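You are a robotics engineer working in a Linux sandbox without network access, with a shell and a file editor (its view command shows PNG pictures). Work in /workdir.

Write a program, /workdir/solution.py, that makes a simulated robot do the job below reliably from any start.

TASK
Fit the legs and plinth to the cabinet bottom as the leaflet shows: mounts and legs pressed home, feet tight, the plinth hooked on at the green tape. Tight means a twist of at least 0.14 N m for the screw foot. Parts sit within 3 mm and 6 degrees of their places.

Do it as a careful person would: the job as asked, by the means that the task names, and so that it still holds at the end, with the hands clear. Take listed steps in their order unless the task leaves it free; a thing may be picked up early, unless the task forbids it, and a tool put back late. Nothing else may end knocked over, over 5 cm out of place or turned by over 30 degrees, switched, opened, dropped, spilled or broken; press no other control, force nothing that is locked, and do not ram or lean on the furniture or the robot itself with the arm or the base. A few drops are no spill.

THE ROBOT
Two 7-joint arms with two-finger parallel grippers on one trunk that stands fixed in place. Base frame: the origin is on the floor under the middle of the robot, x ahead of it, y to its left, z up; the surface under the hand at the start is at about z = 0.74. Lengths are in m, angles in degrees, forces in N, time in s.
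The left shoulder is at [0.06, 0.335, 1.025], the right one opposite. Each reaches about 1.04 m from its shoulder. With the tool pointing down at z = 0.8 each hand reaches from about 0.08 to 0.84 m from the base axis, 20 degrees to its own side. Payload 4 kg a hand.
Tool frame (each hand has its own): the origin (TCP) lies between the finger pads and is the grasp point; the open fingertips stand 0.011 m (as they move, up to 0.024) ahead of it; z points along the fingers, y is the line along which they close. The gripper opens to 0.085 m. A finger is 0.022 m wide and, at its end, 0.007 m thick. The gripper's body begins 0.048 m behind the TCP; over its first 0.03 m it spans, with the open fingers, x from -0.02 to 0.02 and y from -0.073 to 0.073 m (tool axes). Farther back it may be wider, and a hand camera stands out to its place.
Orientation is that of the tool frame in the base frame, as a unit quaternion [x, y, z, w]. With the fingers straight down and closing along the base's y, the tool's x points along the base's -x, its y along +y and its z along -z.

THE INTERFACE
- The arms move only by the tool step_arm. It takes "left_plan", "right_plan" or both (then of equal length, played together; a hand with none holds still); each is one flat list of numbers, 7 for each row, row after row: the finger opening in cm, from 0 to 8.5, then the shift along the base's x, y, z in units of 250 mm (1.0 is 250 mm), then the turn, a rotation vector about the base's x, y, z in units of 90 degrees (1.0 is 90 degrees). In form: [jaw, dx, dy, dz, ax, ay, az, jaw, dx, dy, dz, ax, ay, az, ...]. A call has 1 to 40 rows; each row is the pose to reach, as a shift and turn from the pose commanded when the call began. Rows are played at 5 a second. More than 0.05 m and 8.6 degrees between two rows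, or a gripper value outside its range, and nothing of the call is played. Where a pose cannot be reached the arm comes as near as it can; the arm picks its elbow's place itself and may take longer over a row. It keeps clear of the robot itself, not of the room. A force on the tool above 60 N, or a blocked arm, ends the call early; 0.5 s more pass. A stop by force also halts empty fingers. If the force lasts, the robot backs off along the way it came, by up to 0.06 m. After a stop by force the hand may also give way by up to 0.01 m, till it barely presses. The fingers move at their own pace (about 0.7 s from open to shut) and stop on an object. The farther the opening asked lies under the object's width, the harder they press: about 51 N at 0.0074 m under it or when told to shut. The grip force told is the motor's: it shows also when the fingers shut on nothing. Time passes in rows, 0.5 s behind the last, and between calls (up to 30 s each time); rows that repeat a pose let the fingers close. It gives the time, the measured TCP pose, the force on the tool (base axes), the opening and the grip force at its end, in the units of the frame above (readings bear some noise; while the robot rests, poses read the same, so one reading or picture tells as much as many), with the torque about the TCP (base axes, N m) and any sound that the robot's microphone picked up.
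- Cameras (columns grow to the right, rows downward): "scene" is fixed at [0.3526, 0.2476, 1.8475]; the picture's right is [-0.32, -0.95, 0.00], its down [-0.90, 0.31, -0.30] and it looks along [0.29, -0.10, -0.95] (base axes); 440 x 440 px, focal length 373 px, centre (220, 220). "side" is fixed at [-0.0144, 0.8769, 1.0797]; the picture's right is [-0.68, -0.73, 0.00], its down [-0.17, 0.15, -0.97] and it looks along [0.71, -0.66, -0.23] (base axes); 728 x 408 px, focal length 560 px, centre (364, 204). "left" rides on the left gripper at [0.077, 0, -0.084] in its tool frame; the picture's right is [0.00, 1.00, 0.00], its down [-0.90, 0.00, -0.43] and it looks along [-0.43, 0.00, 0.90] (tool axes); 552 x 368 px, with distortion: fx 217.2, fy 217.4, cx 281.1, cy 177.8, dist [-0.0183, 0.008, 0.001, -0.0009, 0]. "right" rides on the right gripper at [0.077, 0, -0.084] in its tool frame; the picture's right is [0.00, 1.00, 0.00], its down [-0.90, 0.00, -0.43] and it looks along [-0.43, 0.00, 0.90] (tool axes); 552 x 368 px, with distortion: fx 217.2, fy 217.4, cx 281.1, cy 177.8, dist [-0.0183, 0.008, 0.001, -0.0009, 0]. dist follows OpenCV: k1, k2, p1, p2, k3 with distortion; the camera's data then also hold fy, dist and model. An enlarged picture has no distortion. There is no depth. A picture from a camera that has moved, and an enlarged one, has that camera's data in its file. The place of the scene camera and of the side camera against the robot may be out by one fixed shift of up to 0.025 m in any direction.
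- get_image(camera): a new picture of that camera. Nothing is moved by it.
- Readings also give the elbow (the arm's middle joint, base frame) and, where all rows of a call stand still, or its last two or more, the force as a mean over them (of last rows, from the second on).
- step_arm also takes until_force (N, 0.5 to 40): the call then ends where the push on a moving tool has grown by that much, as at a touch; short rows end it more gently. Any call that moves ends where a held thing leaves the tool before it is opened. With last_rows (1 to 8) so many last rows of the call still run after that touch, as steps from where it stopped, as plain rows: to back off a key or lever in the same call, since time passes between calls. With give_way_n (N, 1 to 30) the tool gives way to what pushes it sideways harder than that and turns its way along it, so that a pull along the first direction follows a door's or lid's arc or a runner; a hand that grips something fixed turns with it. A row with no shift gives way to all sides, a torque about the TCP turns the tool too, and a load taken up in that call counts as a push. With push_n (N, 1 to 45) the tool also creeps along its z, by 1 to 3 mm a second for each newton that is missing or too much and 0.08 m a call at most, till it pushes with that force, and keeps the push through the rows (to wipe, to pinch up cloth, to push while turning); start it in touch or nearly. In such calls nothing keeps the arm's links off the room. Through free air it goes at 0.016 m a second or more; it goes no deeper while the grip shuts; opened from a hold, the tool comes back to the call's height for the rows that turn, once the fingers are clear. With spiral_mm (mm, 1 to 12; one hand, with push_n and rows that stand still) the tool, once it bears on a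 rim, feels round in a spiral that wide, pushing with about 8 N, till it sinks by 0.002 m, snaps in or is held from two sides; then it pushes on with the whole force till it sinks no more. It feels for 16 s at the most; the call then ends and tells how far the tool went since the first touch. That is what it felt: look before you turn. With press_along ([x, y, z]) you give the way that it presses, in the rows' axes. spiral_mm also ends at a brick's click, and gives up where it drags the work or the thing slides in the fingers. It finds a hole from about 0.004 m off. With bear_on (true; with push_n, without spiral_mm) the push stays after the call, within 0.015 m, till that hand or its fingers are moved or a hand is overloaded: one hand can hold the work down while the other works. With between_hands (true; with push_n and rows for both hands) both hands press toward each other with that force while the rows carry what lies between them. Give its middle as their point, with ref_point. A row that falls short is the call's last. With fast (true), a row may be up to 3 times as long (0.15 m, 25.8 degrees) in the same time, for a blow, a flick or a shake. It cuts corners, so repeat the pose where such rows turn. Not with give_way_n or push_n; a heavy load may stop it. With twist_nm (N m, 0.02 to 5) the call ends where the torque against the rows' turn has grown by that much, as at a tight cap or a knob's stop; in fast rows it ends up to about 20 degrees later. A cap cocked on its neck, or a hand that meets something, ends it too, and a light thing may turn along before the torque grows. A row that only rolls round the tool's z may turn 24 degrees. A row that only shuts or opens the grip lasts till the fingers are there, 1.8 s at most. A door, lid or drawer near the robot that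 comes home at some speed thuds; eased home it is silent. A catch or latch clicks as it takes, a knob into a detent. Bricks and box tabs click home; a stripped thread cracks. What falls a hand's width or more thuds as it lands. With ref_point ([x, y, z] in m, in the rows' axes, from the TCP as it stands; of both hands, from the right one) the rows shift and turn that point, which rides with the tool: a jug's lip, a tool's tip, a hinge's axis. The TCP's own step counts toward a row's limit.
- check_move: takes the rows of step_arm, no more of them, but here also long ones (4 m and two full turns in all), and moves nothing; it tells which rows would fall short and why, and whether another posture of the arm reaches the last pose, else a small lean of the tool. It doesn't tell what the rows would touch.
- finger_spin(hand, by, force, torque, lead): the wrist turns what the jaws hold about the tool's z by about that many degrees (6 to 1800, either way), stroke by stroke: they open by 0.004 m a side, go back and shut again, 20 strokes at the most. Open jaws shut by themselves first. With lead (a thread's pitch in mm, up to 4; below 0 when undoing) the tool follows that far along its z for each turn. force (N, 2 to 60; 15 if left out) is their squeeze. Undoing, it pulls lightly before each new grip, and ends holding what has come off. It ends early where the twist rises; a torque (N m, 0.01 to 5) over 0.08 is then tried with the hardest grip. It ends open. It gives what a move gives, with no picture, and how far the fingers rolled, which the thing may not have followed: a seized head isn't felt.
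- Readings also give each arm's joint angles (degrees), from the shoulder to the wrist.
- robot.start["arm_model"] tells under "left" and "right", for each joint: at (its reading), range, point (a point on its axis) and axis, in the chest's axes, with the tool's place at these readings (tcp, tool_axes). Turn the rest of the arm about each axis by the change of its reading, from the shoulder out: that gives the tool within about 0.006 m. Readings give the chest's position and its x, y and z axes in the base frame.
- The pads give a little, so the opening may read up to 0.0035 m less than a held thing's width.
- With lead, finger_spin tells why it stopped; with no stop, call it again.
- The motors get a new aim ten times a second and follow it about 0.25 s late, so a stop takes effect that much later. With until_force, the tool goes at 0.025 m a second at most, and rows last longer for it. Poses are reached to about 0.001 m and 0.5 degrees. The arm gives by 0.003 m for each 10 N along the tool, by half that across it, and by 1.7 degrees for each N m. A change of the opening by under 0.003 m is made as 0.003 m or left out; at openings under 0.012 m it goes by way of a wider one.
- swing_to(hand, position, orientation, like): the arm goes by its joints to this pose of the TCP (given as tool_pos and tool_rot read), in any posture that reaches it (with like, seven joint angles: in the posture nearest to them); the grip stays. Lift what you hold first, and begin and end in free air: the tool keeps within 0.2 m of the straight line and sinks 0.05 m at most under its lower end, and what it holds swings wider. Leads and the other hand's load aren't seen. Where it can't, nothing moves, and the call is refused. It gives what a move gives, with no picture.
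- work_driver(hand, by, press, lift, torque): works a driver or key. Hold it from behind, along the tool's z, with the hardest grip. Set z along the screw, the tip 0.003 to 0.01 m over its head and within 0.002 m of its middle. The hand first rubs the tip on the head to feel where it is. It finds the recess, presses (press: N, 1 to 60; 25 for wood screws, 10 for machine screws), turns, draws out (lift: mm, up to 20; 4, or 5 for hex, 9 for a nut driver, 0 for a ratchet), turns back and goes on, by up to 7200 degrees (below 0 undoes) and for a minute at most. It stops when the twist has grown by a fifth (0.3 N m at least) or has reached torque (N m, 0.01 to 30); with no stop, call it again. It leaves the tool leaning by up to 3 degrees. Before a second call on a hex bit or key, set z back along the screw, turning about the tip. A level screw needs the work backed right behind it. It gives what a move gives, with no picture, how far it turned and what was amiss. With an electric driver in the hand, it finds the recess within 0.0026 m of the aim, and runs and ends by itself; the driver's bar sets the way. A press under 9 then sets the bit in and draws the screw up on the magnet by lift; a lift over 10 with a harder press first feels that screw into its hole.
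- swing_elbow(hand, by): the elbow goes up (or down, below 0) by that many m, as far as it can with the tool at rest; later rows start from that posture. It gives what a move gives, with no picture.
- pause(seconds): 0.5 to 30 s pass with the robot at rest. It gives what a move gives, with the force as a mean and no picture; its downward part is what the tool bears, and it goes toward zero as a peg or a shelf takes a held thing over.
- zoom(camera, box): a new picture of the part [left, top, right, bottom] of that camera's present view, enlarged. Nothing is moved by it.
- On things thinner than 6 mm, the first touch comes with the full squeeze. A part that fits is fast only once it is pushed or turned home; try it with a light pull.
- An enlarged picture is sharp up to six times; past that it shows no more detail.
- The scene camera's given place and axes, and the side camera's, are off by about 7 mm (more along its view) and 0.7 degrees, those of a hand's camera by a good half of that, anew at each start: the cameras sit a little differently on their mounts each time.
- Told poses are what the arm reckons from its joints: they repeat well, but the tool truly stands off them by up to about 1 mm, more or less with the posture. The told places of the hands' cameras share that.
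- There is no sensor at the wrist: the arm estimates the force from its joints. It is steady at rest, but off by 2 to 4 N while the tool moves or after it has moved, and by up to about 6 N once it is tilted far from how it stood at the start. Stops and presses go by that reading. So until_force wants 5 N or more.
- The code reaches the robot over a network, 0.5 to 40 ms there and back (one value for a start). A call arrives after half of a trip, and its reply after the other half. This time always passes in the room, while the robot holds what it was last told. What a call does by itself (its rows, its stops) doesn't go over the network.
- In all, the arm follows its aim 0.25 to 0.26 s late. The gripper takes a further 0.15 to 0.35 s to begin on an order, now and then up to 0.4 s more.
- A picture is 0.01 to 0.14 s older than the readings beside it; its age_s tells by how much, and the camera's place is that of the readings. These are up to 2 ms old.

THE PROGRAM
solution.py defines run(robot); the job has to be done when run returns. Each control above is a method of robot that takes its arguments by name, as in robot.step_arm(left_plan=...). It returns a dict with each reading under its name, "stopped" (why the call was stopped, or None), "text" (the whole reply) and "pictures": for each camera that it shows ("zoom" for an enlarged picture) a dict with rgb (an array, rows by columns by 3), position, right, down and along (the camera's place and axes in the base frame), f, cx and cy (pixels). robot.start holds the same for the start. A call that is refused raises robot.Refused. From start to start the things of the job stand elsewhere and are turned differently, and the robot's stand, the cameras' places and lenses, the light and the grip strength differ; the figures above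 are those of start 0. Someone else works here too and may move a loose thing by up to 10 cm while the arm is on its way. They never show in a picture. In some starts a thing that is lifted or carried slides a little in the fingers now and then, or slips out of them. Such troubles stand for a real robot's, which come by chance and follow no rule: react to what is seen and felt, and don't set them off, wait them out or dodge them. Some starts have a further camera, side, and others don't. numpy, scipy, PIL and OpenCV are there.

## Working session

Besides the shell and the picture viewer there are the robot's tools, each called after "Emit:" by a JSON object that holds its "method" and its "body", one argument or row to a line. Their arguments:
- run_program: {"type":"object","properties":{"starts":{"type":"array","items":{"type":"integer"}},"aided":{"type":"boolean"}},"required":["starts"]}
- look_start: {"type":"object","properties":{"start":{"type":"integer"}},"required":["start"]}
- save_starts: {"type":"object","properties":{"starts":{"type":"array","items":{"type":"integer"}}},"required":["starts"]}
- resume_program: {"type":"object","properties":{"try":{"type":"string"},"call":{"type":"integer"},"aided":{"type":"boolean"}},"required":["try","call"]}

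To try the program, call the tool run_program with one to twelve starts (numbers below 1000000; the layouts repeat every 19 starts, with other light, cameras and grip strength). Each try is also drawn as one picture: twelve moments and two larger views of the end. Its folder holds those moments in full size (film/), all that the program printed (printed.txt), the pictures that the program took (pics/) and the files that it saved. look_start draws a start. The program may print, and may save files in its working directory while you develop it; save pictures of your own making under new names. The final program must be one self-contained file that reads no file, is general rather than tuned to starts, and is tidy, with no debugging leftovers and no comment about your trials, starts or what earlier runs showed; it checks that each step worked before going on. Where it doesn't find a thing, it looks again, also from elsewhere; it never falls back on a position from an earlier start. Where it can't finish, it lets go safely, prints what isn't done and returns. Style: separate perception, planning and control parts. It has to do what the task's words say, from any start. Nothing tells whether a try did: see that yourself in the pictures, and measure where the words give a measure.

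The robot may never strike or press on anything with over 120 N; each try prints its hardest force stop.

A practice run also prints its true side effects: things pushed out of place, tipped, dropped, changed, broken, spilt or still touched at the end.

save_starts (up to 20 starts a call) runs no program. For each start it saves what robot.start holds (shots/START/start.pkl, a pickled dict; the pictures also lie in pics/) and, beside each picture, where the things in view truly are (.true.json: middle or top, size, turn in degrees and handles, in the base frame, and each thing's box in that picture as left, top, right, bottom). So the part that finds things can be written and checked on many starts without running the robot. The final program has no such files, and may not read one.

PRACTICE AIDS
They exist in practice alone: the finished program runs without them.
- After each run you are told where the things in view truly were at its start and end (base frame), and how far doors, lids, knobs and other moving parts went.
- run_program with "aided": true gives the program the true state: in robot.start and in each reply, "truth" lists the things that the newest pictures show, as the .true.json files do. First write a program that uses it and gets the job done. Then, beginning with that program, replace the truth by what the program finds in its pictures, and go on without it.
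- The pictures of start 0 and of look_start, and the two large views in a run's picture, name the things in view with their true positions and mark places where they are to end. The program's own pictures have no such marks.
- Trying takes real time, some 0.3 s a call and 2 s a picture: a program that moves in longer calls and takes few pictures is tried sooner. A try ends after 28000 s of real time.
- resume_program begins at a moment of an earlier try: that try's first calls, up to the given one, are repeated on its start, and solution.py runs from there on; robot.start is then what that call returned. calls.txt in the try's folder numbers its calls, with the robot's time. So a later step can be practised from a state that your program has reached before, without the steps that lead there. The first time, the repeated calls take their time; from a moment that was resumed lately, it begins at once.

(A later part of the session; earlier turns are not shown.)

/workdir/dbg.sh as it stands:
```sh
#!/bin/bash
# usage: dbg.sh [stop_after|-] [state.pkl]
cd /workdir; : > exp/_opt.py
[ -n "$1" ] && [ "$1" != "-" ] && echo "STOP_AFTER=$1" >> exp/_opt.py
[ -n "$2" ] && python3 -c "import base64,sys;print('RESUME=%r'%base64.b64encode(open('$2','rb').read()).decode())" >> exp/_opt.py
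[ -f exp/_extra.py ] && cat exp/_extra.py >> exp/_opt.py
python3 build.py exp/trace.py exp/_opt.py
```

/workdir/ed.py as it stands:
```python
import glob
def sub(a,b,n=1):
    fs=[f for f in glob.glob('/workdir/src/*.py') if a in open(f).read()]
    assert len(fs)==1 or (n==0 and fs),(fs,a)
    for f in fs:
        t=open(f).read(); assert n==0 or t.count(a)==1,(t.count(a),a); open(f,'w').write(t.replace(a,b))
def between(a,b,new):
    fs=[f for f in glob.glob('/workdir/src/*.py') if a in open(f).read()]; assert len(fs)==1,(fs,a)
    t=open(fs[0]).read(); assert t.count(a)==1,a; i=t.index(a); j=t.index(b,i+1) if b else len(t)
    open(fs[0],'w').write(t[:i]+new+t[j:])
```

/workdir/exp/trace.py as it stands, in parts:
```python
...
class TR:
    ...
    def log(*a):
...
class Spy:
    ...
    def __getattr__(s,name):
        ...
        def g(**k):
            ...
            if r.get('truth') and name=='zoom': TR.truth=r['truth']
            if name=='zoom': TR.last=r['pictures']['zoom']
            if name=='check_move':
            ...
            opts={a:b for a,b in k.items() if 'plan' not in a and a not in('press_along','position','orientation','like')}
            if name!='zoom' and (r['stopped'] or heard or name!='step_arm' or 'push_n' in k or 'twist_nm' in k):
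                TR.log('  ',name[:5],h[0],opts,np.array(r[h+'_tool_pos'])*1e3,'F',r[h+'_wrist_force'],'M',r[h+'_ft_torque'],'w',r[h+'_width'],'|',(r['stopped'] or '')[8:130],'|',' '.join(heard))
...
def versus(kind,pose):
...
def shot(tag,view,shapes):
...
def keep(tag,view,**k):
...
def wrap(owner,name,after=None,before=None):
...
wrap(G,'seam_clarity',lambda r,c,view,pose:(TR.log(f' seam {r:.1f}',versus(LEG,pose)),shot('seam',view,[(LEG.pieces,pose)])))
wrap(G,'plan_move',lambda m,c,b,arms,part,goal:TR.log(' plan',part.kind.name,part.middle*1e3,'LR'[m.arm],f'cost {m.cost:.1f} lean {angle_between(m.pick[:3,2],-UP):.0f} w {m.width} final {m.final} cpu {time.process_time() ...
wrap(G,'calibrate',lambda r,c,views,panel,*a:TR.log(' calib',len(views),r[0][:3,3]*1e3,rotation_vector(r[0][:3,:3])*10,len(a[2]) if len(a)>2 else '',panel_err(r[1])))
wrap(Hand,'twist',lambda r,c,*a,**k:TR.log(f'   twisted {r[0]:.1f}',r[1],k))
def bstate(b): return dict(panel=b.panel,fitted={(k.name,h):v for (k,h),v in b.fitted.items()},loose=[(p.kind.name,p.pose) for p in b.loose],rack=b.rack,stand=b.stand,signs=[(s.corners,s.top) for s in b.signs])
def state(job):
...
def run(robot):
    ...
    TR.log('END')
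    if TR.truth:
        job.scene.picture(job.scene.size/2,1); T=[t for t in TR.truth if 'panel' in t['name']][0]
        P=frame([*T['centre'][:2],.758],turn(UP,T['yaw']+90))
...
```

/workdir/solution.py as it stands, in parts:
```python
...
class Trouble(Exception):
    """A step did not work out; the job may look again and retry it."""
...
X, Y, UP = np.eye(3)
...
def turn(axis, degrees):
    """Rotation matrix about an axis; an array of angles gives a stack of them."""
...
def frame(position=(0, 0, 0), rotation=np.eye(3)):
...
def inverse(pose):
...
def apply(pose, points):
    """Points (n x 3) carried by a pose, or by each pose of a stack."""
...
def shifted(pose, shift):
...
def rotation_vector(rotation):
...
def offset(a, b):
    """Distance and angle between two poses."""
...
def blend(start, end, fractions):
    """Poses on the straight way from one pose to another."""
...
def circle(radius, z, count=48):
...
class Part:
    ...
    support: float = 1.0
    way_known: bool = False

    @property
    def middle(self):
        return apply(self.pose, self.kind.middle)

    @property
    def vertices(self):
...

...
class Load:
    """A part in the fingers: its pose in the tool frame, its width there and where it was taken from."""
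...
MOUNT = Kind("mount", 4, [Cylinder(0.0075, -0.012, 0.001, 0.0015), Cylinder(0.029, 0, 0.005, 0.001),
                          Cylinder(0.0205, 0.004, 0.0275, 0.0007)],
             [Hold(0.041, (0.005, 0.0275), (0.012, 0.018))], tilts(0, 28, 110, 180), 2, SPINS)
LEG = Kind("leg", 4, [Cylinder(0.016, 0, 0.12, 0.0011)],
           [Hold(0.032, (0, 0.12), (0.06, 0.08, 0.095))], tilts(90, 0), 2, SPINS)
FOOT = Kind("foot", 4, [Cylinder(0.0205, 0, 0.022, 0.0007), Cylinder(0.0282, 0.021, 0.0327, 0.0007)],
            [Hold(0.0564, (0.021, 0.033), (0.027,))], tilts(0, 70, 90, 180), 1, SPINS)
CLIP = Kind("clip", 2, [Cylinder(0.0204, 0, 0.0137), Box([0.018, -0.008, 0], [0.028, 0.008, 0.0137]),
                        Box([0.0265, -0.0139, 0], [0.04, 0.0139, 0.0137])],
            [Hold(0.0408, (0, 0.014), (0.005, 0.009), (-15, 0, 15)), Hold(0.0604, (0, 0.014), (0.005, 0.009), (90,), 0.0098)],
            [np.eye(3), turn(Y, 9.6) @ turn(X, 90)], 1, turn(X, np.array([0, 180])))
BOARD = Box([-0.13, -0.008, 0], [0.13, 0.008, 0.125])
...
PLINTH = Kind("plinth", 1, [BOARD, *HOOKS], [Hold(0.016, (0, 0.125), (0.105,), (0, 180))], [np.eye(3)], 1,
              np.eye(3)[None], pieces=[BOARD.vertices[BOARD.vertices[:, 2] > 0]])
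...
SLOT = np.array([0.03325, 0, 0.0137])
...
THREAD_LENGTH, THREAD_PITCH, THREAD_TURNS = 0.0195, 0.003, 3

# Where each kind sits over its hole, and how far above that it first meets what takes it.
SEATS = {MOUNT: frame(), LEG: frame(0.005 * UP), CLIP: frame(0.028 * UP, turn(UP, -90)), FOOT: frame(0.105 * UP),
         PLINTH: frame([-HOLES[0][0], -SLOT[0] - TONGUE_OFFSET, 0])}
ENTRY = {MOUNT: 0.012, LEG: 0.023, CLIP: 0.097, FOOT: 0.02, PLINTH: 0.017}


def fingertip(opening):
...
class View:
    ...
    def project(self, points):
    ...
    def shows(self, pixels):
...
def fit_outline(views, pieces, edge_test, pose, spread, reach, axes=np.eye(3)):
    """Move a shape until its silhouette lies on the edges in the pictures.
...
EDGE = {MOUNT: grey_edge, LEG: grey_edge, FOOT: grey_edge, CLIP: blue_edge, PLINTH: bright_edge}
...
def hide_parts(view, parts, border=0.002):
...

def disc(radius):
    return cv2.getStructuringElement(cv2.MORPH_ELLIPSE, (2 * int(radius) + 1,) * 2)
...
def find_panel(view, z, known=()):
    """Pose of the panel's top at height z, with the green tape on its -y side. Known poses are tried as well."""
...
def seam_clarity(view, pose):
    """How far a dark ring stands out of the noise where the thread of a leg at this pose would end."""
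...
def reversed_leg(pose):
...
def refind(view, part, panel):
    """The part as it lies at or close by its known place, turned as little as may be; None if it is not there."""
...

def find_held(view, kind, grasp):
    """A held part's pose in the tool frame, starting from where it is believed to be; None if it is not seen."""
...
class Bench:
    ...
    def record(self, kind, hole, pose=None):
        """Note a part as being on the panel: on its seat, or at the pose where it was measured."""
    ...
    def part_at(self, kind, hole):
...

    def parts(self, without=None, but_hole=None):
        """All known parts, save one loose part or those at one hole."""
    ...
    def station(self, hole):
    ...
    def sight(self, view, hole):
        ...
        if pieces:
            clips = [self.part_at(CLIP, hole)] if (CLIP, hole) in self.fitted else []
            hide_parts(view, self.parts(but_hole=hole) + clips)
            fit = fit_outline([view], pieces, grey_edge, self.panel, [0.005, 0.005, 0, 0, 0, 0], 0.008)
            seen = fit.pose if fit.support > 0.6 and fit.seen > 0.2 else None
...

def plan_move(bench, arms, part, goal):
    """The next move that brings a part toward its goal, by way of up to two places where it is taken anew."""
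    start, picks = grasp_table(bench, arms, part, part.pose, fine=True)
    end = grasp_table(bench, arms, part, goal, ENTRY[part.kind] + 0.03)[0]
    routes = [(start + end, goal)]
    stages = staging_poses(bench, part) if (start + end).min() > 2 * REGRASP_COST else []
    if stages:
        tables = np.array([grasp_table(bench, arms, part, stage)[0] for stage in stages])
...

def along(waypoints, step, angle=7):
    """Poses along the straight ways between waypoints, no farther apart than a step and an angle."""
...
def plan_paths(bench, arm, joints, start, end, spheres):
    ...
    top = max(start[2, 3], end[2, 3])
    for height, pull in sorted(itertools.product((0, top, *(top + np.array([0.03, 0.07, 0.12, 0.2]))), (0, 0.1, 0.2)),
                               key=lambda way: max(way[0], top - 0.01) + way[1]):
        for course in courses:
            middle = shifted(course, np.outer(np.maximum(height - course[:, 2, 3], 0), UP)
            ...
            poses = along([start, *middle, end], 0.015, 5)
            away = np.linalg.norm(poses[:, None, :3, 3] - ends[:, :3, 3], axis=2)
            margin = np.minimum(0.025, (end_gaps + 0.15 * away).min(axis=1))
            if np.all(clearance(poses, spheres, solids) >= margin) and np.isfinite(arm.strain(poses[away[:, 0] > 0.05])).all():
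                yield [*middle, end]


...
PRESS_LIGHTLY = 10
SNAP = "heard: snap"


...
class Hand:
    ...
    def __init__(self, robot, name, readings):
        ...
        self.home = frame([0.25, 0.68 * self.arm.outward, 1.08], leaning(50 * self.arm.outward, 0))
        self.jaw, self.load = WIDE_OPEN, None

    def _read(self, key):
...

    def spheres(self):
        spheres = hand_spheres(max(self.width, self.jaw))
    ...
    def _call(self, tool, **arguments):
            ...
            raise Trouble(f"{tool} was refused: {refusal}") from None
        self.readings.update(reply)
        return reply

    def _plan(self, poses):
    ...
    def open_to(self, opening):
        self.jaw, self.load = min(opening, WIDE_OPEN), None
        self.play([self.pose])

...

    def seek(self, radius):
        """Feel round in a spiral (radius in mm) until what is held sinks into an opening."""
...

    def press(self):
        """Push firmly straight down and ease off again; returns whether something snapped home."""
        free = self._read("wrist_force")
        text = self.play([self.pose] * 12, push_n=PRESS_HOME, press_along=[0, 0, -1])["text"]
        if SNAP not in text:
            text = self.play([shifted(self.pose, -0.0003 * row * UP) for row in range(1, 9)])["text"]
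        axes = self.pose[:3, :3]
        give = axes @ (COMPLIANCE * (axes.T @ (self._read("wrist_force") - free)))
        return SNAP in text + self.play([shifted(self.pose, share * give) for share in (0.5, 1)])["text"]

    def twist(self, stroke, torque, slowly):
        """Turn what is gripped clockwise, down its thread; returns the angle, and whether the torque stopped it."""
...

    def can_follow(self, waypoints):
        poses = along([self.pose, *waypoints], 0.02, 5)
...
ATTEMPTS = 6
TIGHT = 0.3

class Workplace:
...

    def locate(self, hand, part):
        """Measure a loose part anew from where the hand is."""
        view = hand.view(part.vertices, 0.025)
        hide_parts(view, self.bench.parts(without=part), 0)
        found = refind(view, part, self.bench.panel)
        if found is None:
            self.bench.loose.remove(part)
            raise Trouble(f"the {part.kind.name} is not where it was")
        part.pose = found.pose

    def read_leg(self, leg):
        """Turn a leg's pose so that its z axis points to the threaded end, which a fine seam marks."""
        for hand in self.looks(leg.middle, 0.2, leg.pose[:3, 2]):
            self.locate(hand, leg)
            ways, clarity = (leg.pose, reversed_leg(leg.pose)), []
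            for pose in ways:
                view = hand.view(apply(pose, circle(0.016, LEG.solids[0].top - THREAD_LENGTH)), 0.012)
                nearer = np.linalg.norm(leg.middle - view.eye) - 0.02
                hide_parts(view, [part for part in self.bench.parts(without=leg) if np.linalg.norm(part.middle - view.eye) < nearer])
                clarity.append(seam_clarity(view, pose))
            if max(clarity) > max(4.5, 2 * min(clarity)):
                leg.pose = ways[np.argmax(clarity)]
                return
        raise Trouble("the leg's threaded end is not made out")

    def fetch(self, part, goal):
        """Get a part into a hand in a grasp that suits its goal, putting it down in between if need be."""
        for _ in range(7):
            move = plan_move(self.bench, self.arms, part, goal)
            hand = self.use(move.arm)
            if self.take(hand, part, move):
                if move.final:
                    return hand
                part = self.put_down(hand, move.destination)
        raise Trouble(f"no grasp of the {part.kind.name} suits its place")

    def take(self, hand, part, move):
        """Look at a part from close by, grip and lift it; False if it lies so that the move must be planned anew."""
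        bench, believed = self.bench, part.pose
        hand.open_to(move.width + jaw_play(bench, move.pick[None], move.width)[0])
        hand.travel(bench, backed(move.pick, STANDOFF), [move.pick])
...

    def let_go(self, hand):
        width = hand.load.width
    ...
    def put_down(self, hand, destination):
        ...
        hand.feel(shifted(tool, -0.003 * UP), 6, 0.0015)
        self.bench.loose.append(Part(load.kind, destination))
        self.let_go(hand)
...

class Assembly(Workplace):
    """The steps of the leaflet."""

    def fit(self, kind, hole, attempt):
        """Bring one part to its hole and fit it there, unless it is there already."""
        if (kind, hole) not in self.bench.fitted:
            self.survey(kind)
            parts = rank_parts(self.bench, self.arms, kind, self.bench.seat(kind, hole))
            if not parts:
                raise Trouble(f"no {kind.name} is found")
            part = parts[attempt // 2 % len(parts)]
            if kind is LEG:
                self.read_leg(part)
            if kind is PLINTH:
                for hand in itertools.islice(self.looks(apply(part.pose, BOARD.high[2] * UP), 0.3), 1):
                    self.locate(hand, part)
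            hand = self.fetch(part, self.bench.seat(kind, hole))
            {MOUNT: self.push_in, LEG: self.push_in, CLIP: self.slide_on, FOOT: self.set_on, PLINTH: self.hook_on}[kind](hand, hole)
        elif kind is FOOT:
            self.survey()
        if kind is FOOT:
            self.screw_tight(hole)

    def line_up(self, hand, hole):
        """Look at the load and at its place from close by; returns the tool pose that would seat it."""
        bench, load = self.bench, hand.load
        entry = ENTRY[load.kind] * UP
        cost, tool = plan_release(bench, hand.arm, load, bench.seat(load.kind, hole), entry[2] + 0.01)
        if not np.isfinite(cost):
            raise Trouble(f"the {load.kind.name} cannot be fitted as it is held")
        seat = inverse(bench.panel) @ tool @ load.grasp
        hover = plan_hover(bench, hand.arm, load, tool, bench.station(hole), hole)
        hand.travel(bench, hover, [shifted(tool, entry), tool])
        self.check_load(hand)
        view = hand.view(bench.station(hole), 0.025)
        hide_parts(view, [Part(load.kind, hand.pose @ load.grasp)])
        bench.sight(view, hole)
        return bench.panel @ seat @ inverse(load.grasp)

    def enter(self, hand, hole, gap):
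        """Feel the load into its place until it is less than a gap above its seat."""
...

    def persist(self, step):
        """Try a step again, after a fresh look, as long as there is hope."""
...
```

View /workdir/view/a.jpg

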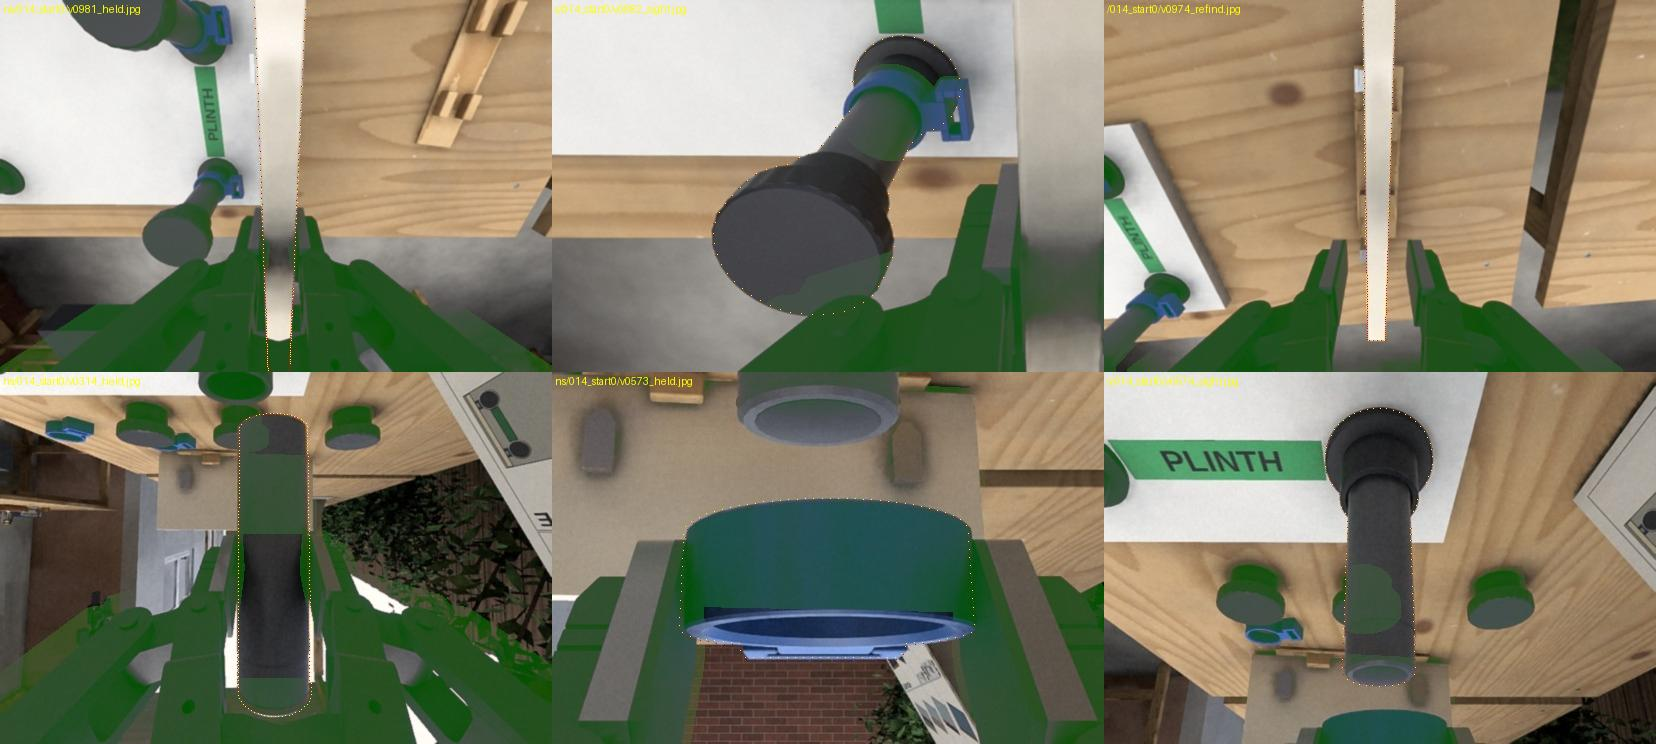

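```bash
cd /workdir; cat > e.py <<'E'
from ed import *
sub('''def disc(radius):''','''def screens(part, view, target):
    """Whether a part stands between the camera and a target part."""
    rays = view.eye + np.linspace(0, 1, 60)[:, None, None] * (apply(target.pose, target.kind.skin) - view.eye)
    return part.kind.distance(apply(inverse(part.pose), rays)).min() < 0.004


def hide_others(view, parts, target, border):
    """Rule out the parts that screen a target or could be mistaken for it."""
    hide_parts(view, [part for part in parts if EDGE[part.kind] is EDGE[target.kind] or screens(part, view, target)], border)


def disc(radius):''')
sub('''def find_held(view, kind, grasp):''','''def find_seated(view, kind, seat):
    """The pose of a part on its seat or a little above it, a clip's in any turn; None if it is not seen there."""
    starts = [frame(rotation=turn(UP, yaw)) for yaw in range(0, 360, 20)] if kind is CLIP else frame([0 * UP, 0.009 * UP])
    spread = [0.005, 0.003, 0.002, 0, 0, 2] if kind is PLINTH else [0.001, 0.001, 0.001 if kind is CLIP else 0.004, 0, 0, 10]
    best = max((fit_outline([view], kind.pieces, EDGE[kind], seat @ start, spread, 0.008) for start in starts),
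               key=lambda fit: fit.support)
    if best.support < 0.55 or best.seen < 0.25 or kind is CLIP and not view.shows(view.project(apply(best.pose, [SLOT]))).all():
        return None
    if kind is PLINTH:
        return best.pose
    return frame([*seat[:2, 3], max(best.pose[2, 3], seat[2, 3])], (seat if kind.round else best.pose)[:3, :3])


def find_held(view, kind, grasp):''')
sub('''            clips = [self.part_at(CLIP, hole)] if (CLIP, hole) in self.fitted else []
            hide_parts(view, self.parts(but_hole=hole) + clips)
''','''            clips = [self.part_at(CLIP, hole)] if (CLIP, hole) in self.fitted else []
            hide_others(view, self.parts(but_hole=hole) + clips, Part(LEG, self.seat(LEG, hole)), 0.002)
''')
# planner
sub('''            away = np.linalg.norm(poses[:, None, :3, 3] - ends[:, :3, 3], axis=2)
            margin = np.minimum(0.025, (end_gaps + 0.15 * away).min(axis=1))
            if np.all(clearance(poses, spheres, solids) >= margin) and np.isfinite(arm.strain(poses[away[:, 0] > 0.05])).all():
                yield [*middle, end]
''','''            away = poses[:, None, :3, 3] - ends[:, :3, 3]
            margin = np.minimum(widest, (end_gaps + 6 * widest * np.linalg.norm(away[..., :2], axis=2)).min(axis=1))
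            beyond = poses[np.linalg.norm(away[:, 0], axis=1) > 0.05]
            if np.all(clearance(poses, spheres, solids) >= margin) and np.isfinite(arm.strain(beyond)).all():
                yield [*middle, end]
''')
sub('''    for height, pull in sorted(itertools.product((0, top, *(top + np.array([0.03, 0.07, 0.12, 0.2]))), (0, 0.1, 0.2)),
                               key=lambda way: max(way[0], top - 0.01) + way[1]):
''','''    detours = sorted(itertools.product((0, top, *(top + np.array([0.03, 0.07, 0.12, 0.2]))), (0, 0.1, 0.2)),
                     key=lambda way: max(way[0], top - 0.01) + way[1])
    for widest, (height, pull) in itertools.product((0.025, 0.008), detours):
''')
sub("def along(waypoints, step, angle=7):","def along(waypoints, step, angle=8):")
sub('''def plan_move(bench, arms, part, goal):
    """The next move that brings a part toward its goal, by way of up to two places where it is taken anew."""
    start, picks = grasp_table(bench, arms, part, part.pose, fine=True)
    end = grasp_table(bench, arms, part, goal, ENTRY[part.kind] + 0.03)[0]
    routes = [(start + end, goal)]
    stages = staging_poses(bench, part) if (start + end).min() > 2 * REGRASP_COST else []
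''','''def plan_move(bench, arms, part, goal, direct=False):
    """The next move that brings a part toward its goal, by way of up to two places where it is taken anew."""
    start, picks = grasp_table(bench, arms, part, part.pose, fine=True)
    end = grasp_table(bench, arms, part, goal, 0 if direct else ENTRY[part.kind] + 0.03)[0]
    routes = [(start + end, goal)]
    stages = [] if direct or (start + end).min() < 2 * REGRASP_COST else staging_poses(bench, part)
''')
# control
sub("self.jaw, self.load = WIDE_OPEN, None\n","self.jaw, self.load, self.snapped = WIDE_OPEN, None, False\n")
sub('''        self.readings.update(reply)
''','''        self.readings.update(reply)
        self.snapped |= "heard: snap" in reply["text"]
''')
sub('SNAP = "heard: snap"\n','')
sub("        self.jaw, self.load = min(opening, WIDE_OPEN), None\n","        self.jaw, self.load, self.snapped = min(opening, WIDE_OPEN), None, False\n")
between('    def press(self):','    def twist','''    def press(self):
        """Push firmly straight down, harder still if nothing snaps home, and ease off again."""
        free = self._read("wrist_force")
        self.play([self.pose] * 12, push_n=PRESS_HOME, press_along=[0, 0, -1])
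        if not self.snapped:
            self.play([shifted(self.pose, -0.0003 * row * UP) for row in range(1, 9)])
        axes = self.pose[:3, :3]
        give = axes @ (COMPLIANCE * (axes.T @ (self._read("wrist_force") - free)))
        self.play([shifted(self.pose, share * give) for share in (0.5, 1)])

''')
between('    def twist(self, stroke','    def can_follow','''    def twist(self, stroke, torque, left):
        """Turn what is gripped clockwise down its thread, slowly if that ends within the angle left.

        Returns the angle turned, and whether the torque stopped the hand.
        """
        start = self.pose
        poses = stroke[1:] if left > offset(stroke[0], stroke[-1])[1] + 30 else along(stroke, 0.05, 2.6)[:40]
        angles = np.array([offset(pose, stroke[0])[1] for pose in poses])
        poses = shifted(poses, -np.outer(angles / 360 * THREAD_PITCH, UP))[angles < max(left, 0) + 20]
        stopped = self.play(poses, twist_nm=torque)["stopped"]
        return offset(self.pose, start)[1], bool(stopped)

''')
sub("TIGHT = 0.3","TIGHT = 0.27")
between('    def locate(self, hand, part):','    def let_go','''    def locate(self, hand, part):
        """Measure a loose part anew from where the hand is."""
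        view = hand.view(part.vertices, 0.025)
        hide_others(view, self.bench.parts(without=part), part, 0)
        found = refind(view, part, self.bench.panel)
        if found is None:
            self.bench.loose.remove(part)
            raise Trouble(f"the {part.kind.name} is not where it was")
        part.studied &= np.linalg.norm(found.middle - part.middle) < 0.015
        part.pose = found.pose

    def study(self, part):
        """Look closely at the plinth's ends, or at a leg to turn its pose so that z points to the threaded end."""
        if part.kind is PLINTH:
            for hand in itertools.islice(self.looks(apply(part.pose, BOARD.high[2] * UP), 0.3), 1):
                self.locate(hand, part)
        elif part.kind is LEG:
            part.pose = self.read_leg(part)
        part.studied = True

    def read_leg(self, leg):
        for hand in self.looks(leg.middle, 0.2, leg.pose[:3, 2]):
            self.locate(hand, leg)
            ways, clarity = (leg.pose, reversed_leg(leg.pose)), []
            for pose in ways:
                view = hand.view(apply(pose, circle(0.016, LEG.solids[0].top - THREAD_LENGTH)), 0.012)
                hide_parts(view, [part for part in self.bench.parts(without=leg) if screens(part, view, leg)])
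                clarity.append(seam_clarity(view, pose))
            if max(clarity) > max(4.5, 2 * min(clarity)):
                return ways[np.argmax(clarity)]
        raise Trouble("the leg's threaded end is not made out")

    def fetch(self, part, goal):
        """Get a part into a hand in a grasp that suits its goal, putting it down in between if need be."""
        for _ in range(7):
            if not part.studied:
                self.study(part)
            move = plan_move(self.bench, self.arms, part, goal)
            hand = self.approach(move)
            if self.take(hand, part, move):
                if move.final:
                    return hand
                part = self.put_down(hand, move.destination)
        raise Trouble(f"no grasp of the {part.kind.name} suits its place")

    def approach(self, move):
        """Bring the open hand of a move near to where it is to grip."""
        hand = self.use(move.arm)
        hand.open_to(move.width + jaw_play(self.bench, move.pick[None], move.width)[0])
        hand.travel(self.bench, backed(move.pick, STANDOFF), [move.pick])
        return hand

    def take(self, hand, part, move):
        """Look at a part from close by, grip and lift it; False if it lies so that the move must be planned anew."""
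        believed = part.pose
        self.locate(hand, part)
        pick = part.pose @ inverse(believed) @ move.pick
        cost = reaching(hand.arm, pick[None], 0.04, crowding(self.bench, pick[None], move.width, part))[0]
        if not part.studied or cost > move.cost + 1 and not np.all(np.less(offset(pick, move.pick), (0.001, 1))):
            return False
        self.grip(hand, part, pick, move.width)
        hand.move(shifted(hand.pose, 0.04 * UP), step=0.012)
        return True

    def grip(self, hand, part, pick, width):
        hand.close_in(pick)
        hand.grip(width)
        self.bench.loose.remove(part)
        hand.load = Load(part.kind, inverse(hand.pose) @ part.pose, width, part.pose)

    def check_load(self, hand):
        """See how the part sits in the fingers, as it may have slid."""
        load = hand.load
        view = hand.view(hand.held.vertices)
        hide_others(view, self.bench.parts(), hand.held, 0.001)
        grasp = find_held(view, load.kind, load.grasp)
        if grasp is not None:
            load.grasp = grasp

    def sight(self, hand, hole):
        """Correct the panel's place on a close view of one hole or what stands in it; False if that is not seen."""
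        view = hand.view(self.bench.station(hole), 0.025)
        hide_parts(view, [hand.held] if hand.load else [])
        return self.bench.sight(view, hole)

    def find_panel_again(self):
        self.park()
        self.bench.panel = find_panel(self.scene.overview(), self.bench.panel[2, 3], [self.bench.panel])

    def inspect(self, kind, hole):
        """See how a part sits that should be on the panel; if it is not there, it counts as lost."""
        bench = self.bench
        aim = apply(bench.seat(kind, hole), SLOT if kind is CLIP else kind.vertices[:, 2].max() * UP)
        for hand in itertools.islice(self.looks(aim, 0.27), 3):
            self.sight(hand, hole)
            target = Part(kind, bench.seat(kind, hole))
            view = hand.view(target.vertices, 0.035)
            others = [bench.part_at(*place) for place in bench.fitted if place != (kind, hole)]
            hide_others(view, bench.loose + [part for part in others if kind is not CLIP or part.kind is not MOUNT], target, 0.001)
            pose = find_seated(view, kind, target.pose)
            if pose is not None:
                return bench.record(kind, hole, pose)
        del bench.fitted[kind, hole]
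        raise Trouble(f"the {kind.name} is not on its place")

''')
sub("    way_known: bool = False","    studied: bool = False")
sub("self.bench.loose.append(Part(load.kind, destination))","self.bench.loose.append(Part(load.kind, destination, studied=True))")
sub('''    def spheres(self):''','''    @property
    def held(self):
        return Part(self.load.kind, self.pose @ self.load.grasp)

    def spheres(self):''')
sub('''    def seek(self, radius):''','''    def close_in(self, pose):
        """Bring the open fingers round a part, gently."""
        self.move(backed(pose, 0.05))
        if self.feel(pose) > 0.002:
            raise Trouble("something is in the fingers' way")

    def seek(self, radius):''')
between('class Assembly(Workplace):','    def persist','''class Assembly(Workplace):
    """The steps of the leaflet."""

    def fit(self, kind, hole, attempt):
        """Bring one part to its hole and make it fast; a further attempt goes on from where the last one got."""
        if (kind, hole) in self.bench.fitted:
            self.find_panel_again()
            self.inspect(kind, hole)
        elif self.put_on(kind, hole, attempt):
            return
        {MOUNT: self.press_home, LEG: self.press_home, CLIP: self.set_right, FOOT: self.screw_tight,
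         PLINTH: self.set_right}[kind](kind, hole)

    def put_on(self, kind, hole, attempt):
        """Fetch a part and leave it in its place; returns whether it was heard to snap home there."""
        bench = self.bench
        self.survey(kind)
        parts = rank_parts(bench, self.arms, kind, bench.seat(kind, hole))
        if not parts:
            raise Trouble(f"no {kind.name} is found")
        hand = self.fetch(parts[attempt // 2 % len(parts)], bench.seat(kind, hole))
        try:
            self.hook_on(hand, hole) if kind is PLINTH else self.enter(hand, hole)
            if kind in (MOUNT, LEG) and not hand.snapped:
                hand.press()
        except Trouble:
            if not hand.holds():
                bench.record(kind, hole)
            raise
        bench.record(kind, hole, shifted(bench.seat(kind, hole), (kind is FOOT) * THREAD_TURNS * THREAD_PITCH * UP))
        snapped = hand.snapped and kind in (MOUNT, LEG)
        self.let_go(hand)
        return snapped

    def line_up(self, hand, hole):
        """Look at the load and at its place from close by; returns the tool pose that would seat it."""
        bench, load = self.bench, hand.load
        entry = ENTRY[load.kind] * UP
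        for again in (True, False):
            cost, tool = plan_release(bench, hand.arm, load, bench.seat(load.kind, hole), entry[2] + 0.01)
            if not np.isfinite(cost):
                raise Trouble(f"the {load.kind.name} cannot be fitted as it is held")
            seat = inverse(bench.panel) @ tool @ load.grasp
            hand.travel(bench, plan_hover(bench, hand.arm, load, tool, bench.station(hole), hole), [shifted(tool, entry), tool])
            self.check_load(hand)
            if self.sight(hand, hole) or not again:
                return bench.panel @ seat @ inverse(load.grasp)
            self.find_panel_again()

    def enter(self, hand, hole):
        """Feel the load into its hole, or onto its leg, as far as it goes with a light push."""
        kind = hand.load.kind
        for radius in (3, 5, 5):
            tool = self.line_up(hand, hole)
            above, mouth = (shifted(tool, (ENTRY[kind] + height) * UP) for height in (0.025, 0.005))
            hand.move(above, mouth, step=0.012)
            height, goal = np.inf, tool[2, 3] + ENTERED[kind]
            while hand.pose[2, 3] < height - 0.003:
                height = hand.pose[2, 3]
                hand.feel(shifted(hand.pose, (goal - 0.005 - height) * UP), 7, 0.003)
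                if hand.pose[2, 3] > goal and not hand.snapped:
                    hand.seek(radius)
                if hand.pose[2, 3] < goal or hand.snapped:
                    return
            hand.move(shifted(hand.pose, (above[2, 3] - hand.pose[2, 3]) * UP), step=0.008)
        raise Trouble(f"the {kind.name} does not go on")

    def hook_on(self, hand, hole):
        """Lower the plinth's tongues into the clips' slots."""
        for _ in range(2):
            tool = self.line_up(hand, hole)
            outward, mouth = -self.bench.panel[:3, 1], shifted(tool, (ENTRY[PLINTH] + 0.008) * UP)
            hand.move(shifted(mouth, 0.012 * outward + 0.02 * UP), shifted(mouth, 0.012 * outward), step=0.012)
            for shift in (0, 0.0015, -0.0015, 0.003, -0.003):
                hand.feel(shifted(mouth, shift * outward), 8, 0.003)
                hand.feel(shifted(tool, shift * outward - 0.004 * UP), 8, 0.002)
                if hand.pose[2, 3] < tool[2, 3] + ENTERED[PLINTH]:
                    return
                hand.move(shifted(mouth, shift * outward), step=0.008)
            hand.move(shifted(mouth, 0.03 * outward), step=0.008)
        raise Trouble("the plinth's tongues do not find the slots")

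    def press_home(self, kind, hole):
        """Press on top of a mount or leg with the fingertips, until it snaps or is felt to be down."""
        opening, top = {MOUNT: 0.031, LEG: 0.012}[kind], kind.vertices[:, 2].max()
        index, tool = plan_press(self.bench, self.arms, hole, apply(self.bench.seat(kind, hole), top * UP), opening)
        hand = self.use(index)
        hand.open_to(opening)
        hand.travel(self.bench, shifted(tool, 0.04 * UP), [tool])
        if hand.feel(shifted(tool, -0.006 * UP), 7, 0.003) > 0.001:
            hand.press()
        height = hand.pose[2, 3] - tool[2, 3]
        hand.move(shifted(tool, 0.05 * UP), step=0.012)
        if not hand.snapped and not -0.004 < height < 0.0015:
            raise Trouble(f"the {kind.name} does not go home")
        self.bench.record(kind, hole)

    def set_right(self, kind, hole):
        """See that a clip's slot faces outward, or that the plinth stands in its place; if not, correct it."""
        bench = self.bench
        for _ in range(6):
            self.inspect(kind, hole)
            part, seat = bench.part_at(kind, hole), bench.seat(kind, hole)
            distance, angle = offset(part.pose, seat)
            if angle < 3.5 and (kind is CLIP or distance < 0.002):
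                return
            goal = blend(part.pose, seat, [40 / max(angle, 40)])[0]
            with bench.loosened(kind, hole) as part:
                move = plan_move(bench, self.arms, part, goal, direct=True)
                hand = self.approach(move)
                self.grip(hand, part, move.pick, move.width)
                hand.feel(shifted(goal @ inverse(hand.load.grasp), 0.0005 * UP), 12, 0.001)
                self.let_go(hand)
        raise Trouble(f"the {kind.name} does not stay in its place")

    def screw_tight(self, kind, hole):
        """Turn a foot clockwise, stroke by stroke, until the twist stops it twice at the same angle."""
        bench, width = self.bench, kind.holds[0].width
        for index, tools in plan_strokes(bench, self.arms, hole)[:4]:
            hand = self.use(index)
            hand.open_to(width + max(JAW_PLAYS))
            with contextlib.suppress(Trouble):
                hand.travel(bench, backed(tools[0], STANDOFF), tools[::3])
                break
        else:
            raise Trouble("the foot cannot be reached to turn it")
        tools = inverse(bench.part_at(kind, hole).pose) @ tools
        self.sight(hand, hole)
        foot, panel, stops = bench.part_at(kind, hole).pose, bench.panel, 0
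        left = (foot[2, 3] - bench.seat(kind, hole)[2, 3]) / THREAD_PITCH * 360
        hand.close_in(foot @ tools[0])
        for _ in range(60):
            hand.grip(width)
            angle, stopped = hand.twist(foot @ tools, TIGHT, left)
            foot, left = shifted(foot, -angle / 360 * THREAD_PITCH * UP), left - angle
            hand.open_to(width + max(JAW_PLAYS))
            stops = 0 if not stopped else stops + 1 if angle < 10 else 1
            if stops == 2 or not stopped and left < -30:
                break
            hand.move(*(foot @ tools[int(np.clip(angle / STROKE_STEP - 0.5, 0, len(tools) - 1))::-1]))
        hand.move(backed(hand.pose, STANDOFF), step=0.012)
        if stops < 2:
            self.find_panel_again()
            if offset(bench.panel, panel)[1] < 5:
                raise Trouble("the foot does not get tight")
        bench.record(kind, hole)

''')
sub('''    def parts(self, without=None, but_hole=None):''','''    @contextlib.contextmanager
    def loosened(self, kind, hole):
        """Count a fitted part as loose for a while, so that it can be gripped."""
        part = self.part_at(kind, hole)
        del self.fitted[kind, hole]
        self.loose.append(part)
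        try:
            yield part
        finally:
            self.loose = [other for other in self.loose if other is not part]
            self.record(kind, hole, part.pose)

    def parts(self, without=None, but_hole=None):''')
sub('''# Where each kind sits over its hole, and how far above that it first meets what takes it.
''','''# Where each kind sits over its hole, how far above that it first meets what takes it, and at what height it is surely in.
''')
sub('''FOOT: 0.02, PLINTH: 0.017}
''','''FOOT: 0.02, PLINTH: 0.017}
ENTERED = {MOUNT: 0.007, LEG: 0.0125, CLIP: 0.003, FOOT: 0.012, PLINTH: 0.006}
''')
E
python3 e.py; python3 - <<'E'
import re
t=open('/workdir/exp/trace.py').read()
t=t.replace("def bstate(b):","""def a_seated(r,c,view,kind,seat):
    TR.log(' seated',kind.name,None if r is None else f'off {(r[:3,3]-seat[:3,3])*1e3} turn {rotation_vector(r[:3,:3]@seat[:3,:3].T)[2]:.1f} '+versus(kind,r))
    shot('seated',view,[(kind.pieces,seat),(kind.pieces,r)]); keep('seated',view,kind=kind.name,believed=seat)
wrap(G,'find_seated',a_seated)
def bstate(b):""")
t=t.replace("wrap(Hand,'twist',lambda r,c,*a,**k:TR.log(f'   twisted {r[0]:.1f}',r[1],k))","wrap(Hand,'twist',lambda r,c,h,s,t,left:(r[1] or left<130) and TR.log(f'   twisted {r[0]:.1f} of {left:.0f}',r[1]))")
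t=t.replace("or 'twist_nm' in k)",")")
t=t.replace("lambda m,c,b,arms,part,goal:","lambda m,c,b,arms,part,goal,**k:").replace("lambda *a:time.process_time()","lambda *a,**k:time.process_time()")
t=t.replace("    if TR.truth:\n","    if TR.truth and job.bench:\n")
t=t.replace("if name=='zoom': TR.last","if name=='step_arm' and 'truth' in r and r['truth']: TR.truth=r['truth']\n            if name=='zoom': TR.last")
open('/workdir/exp/trace.py','w').write(t)
E
./dbg.sh; python3 -m pyflakes solution.py 2>&1 | head; python3 t_dbg.py | sed -n 12,13p; cat exp/_extra.py 2>/dev/null
```

```text
2150 lines
python3.13: No module named pyflakes
 [-0.71  0.   -0.71  0.92]
 [ 0.    0.    0.    1.  ]]
```

```bash
cd /workdir; python3 t_dbg.py | grep -n '^[0-9]* \[0.0[0-9] 0.0[0-9]\]'
```

```text
15:54 [0.01 0.03]
```

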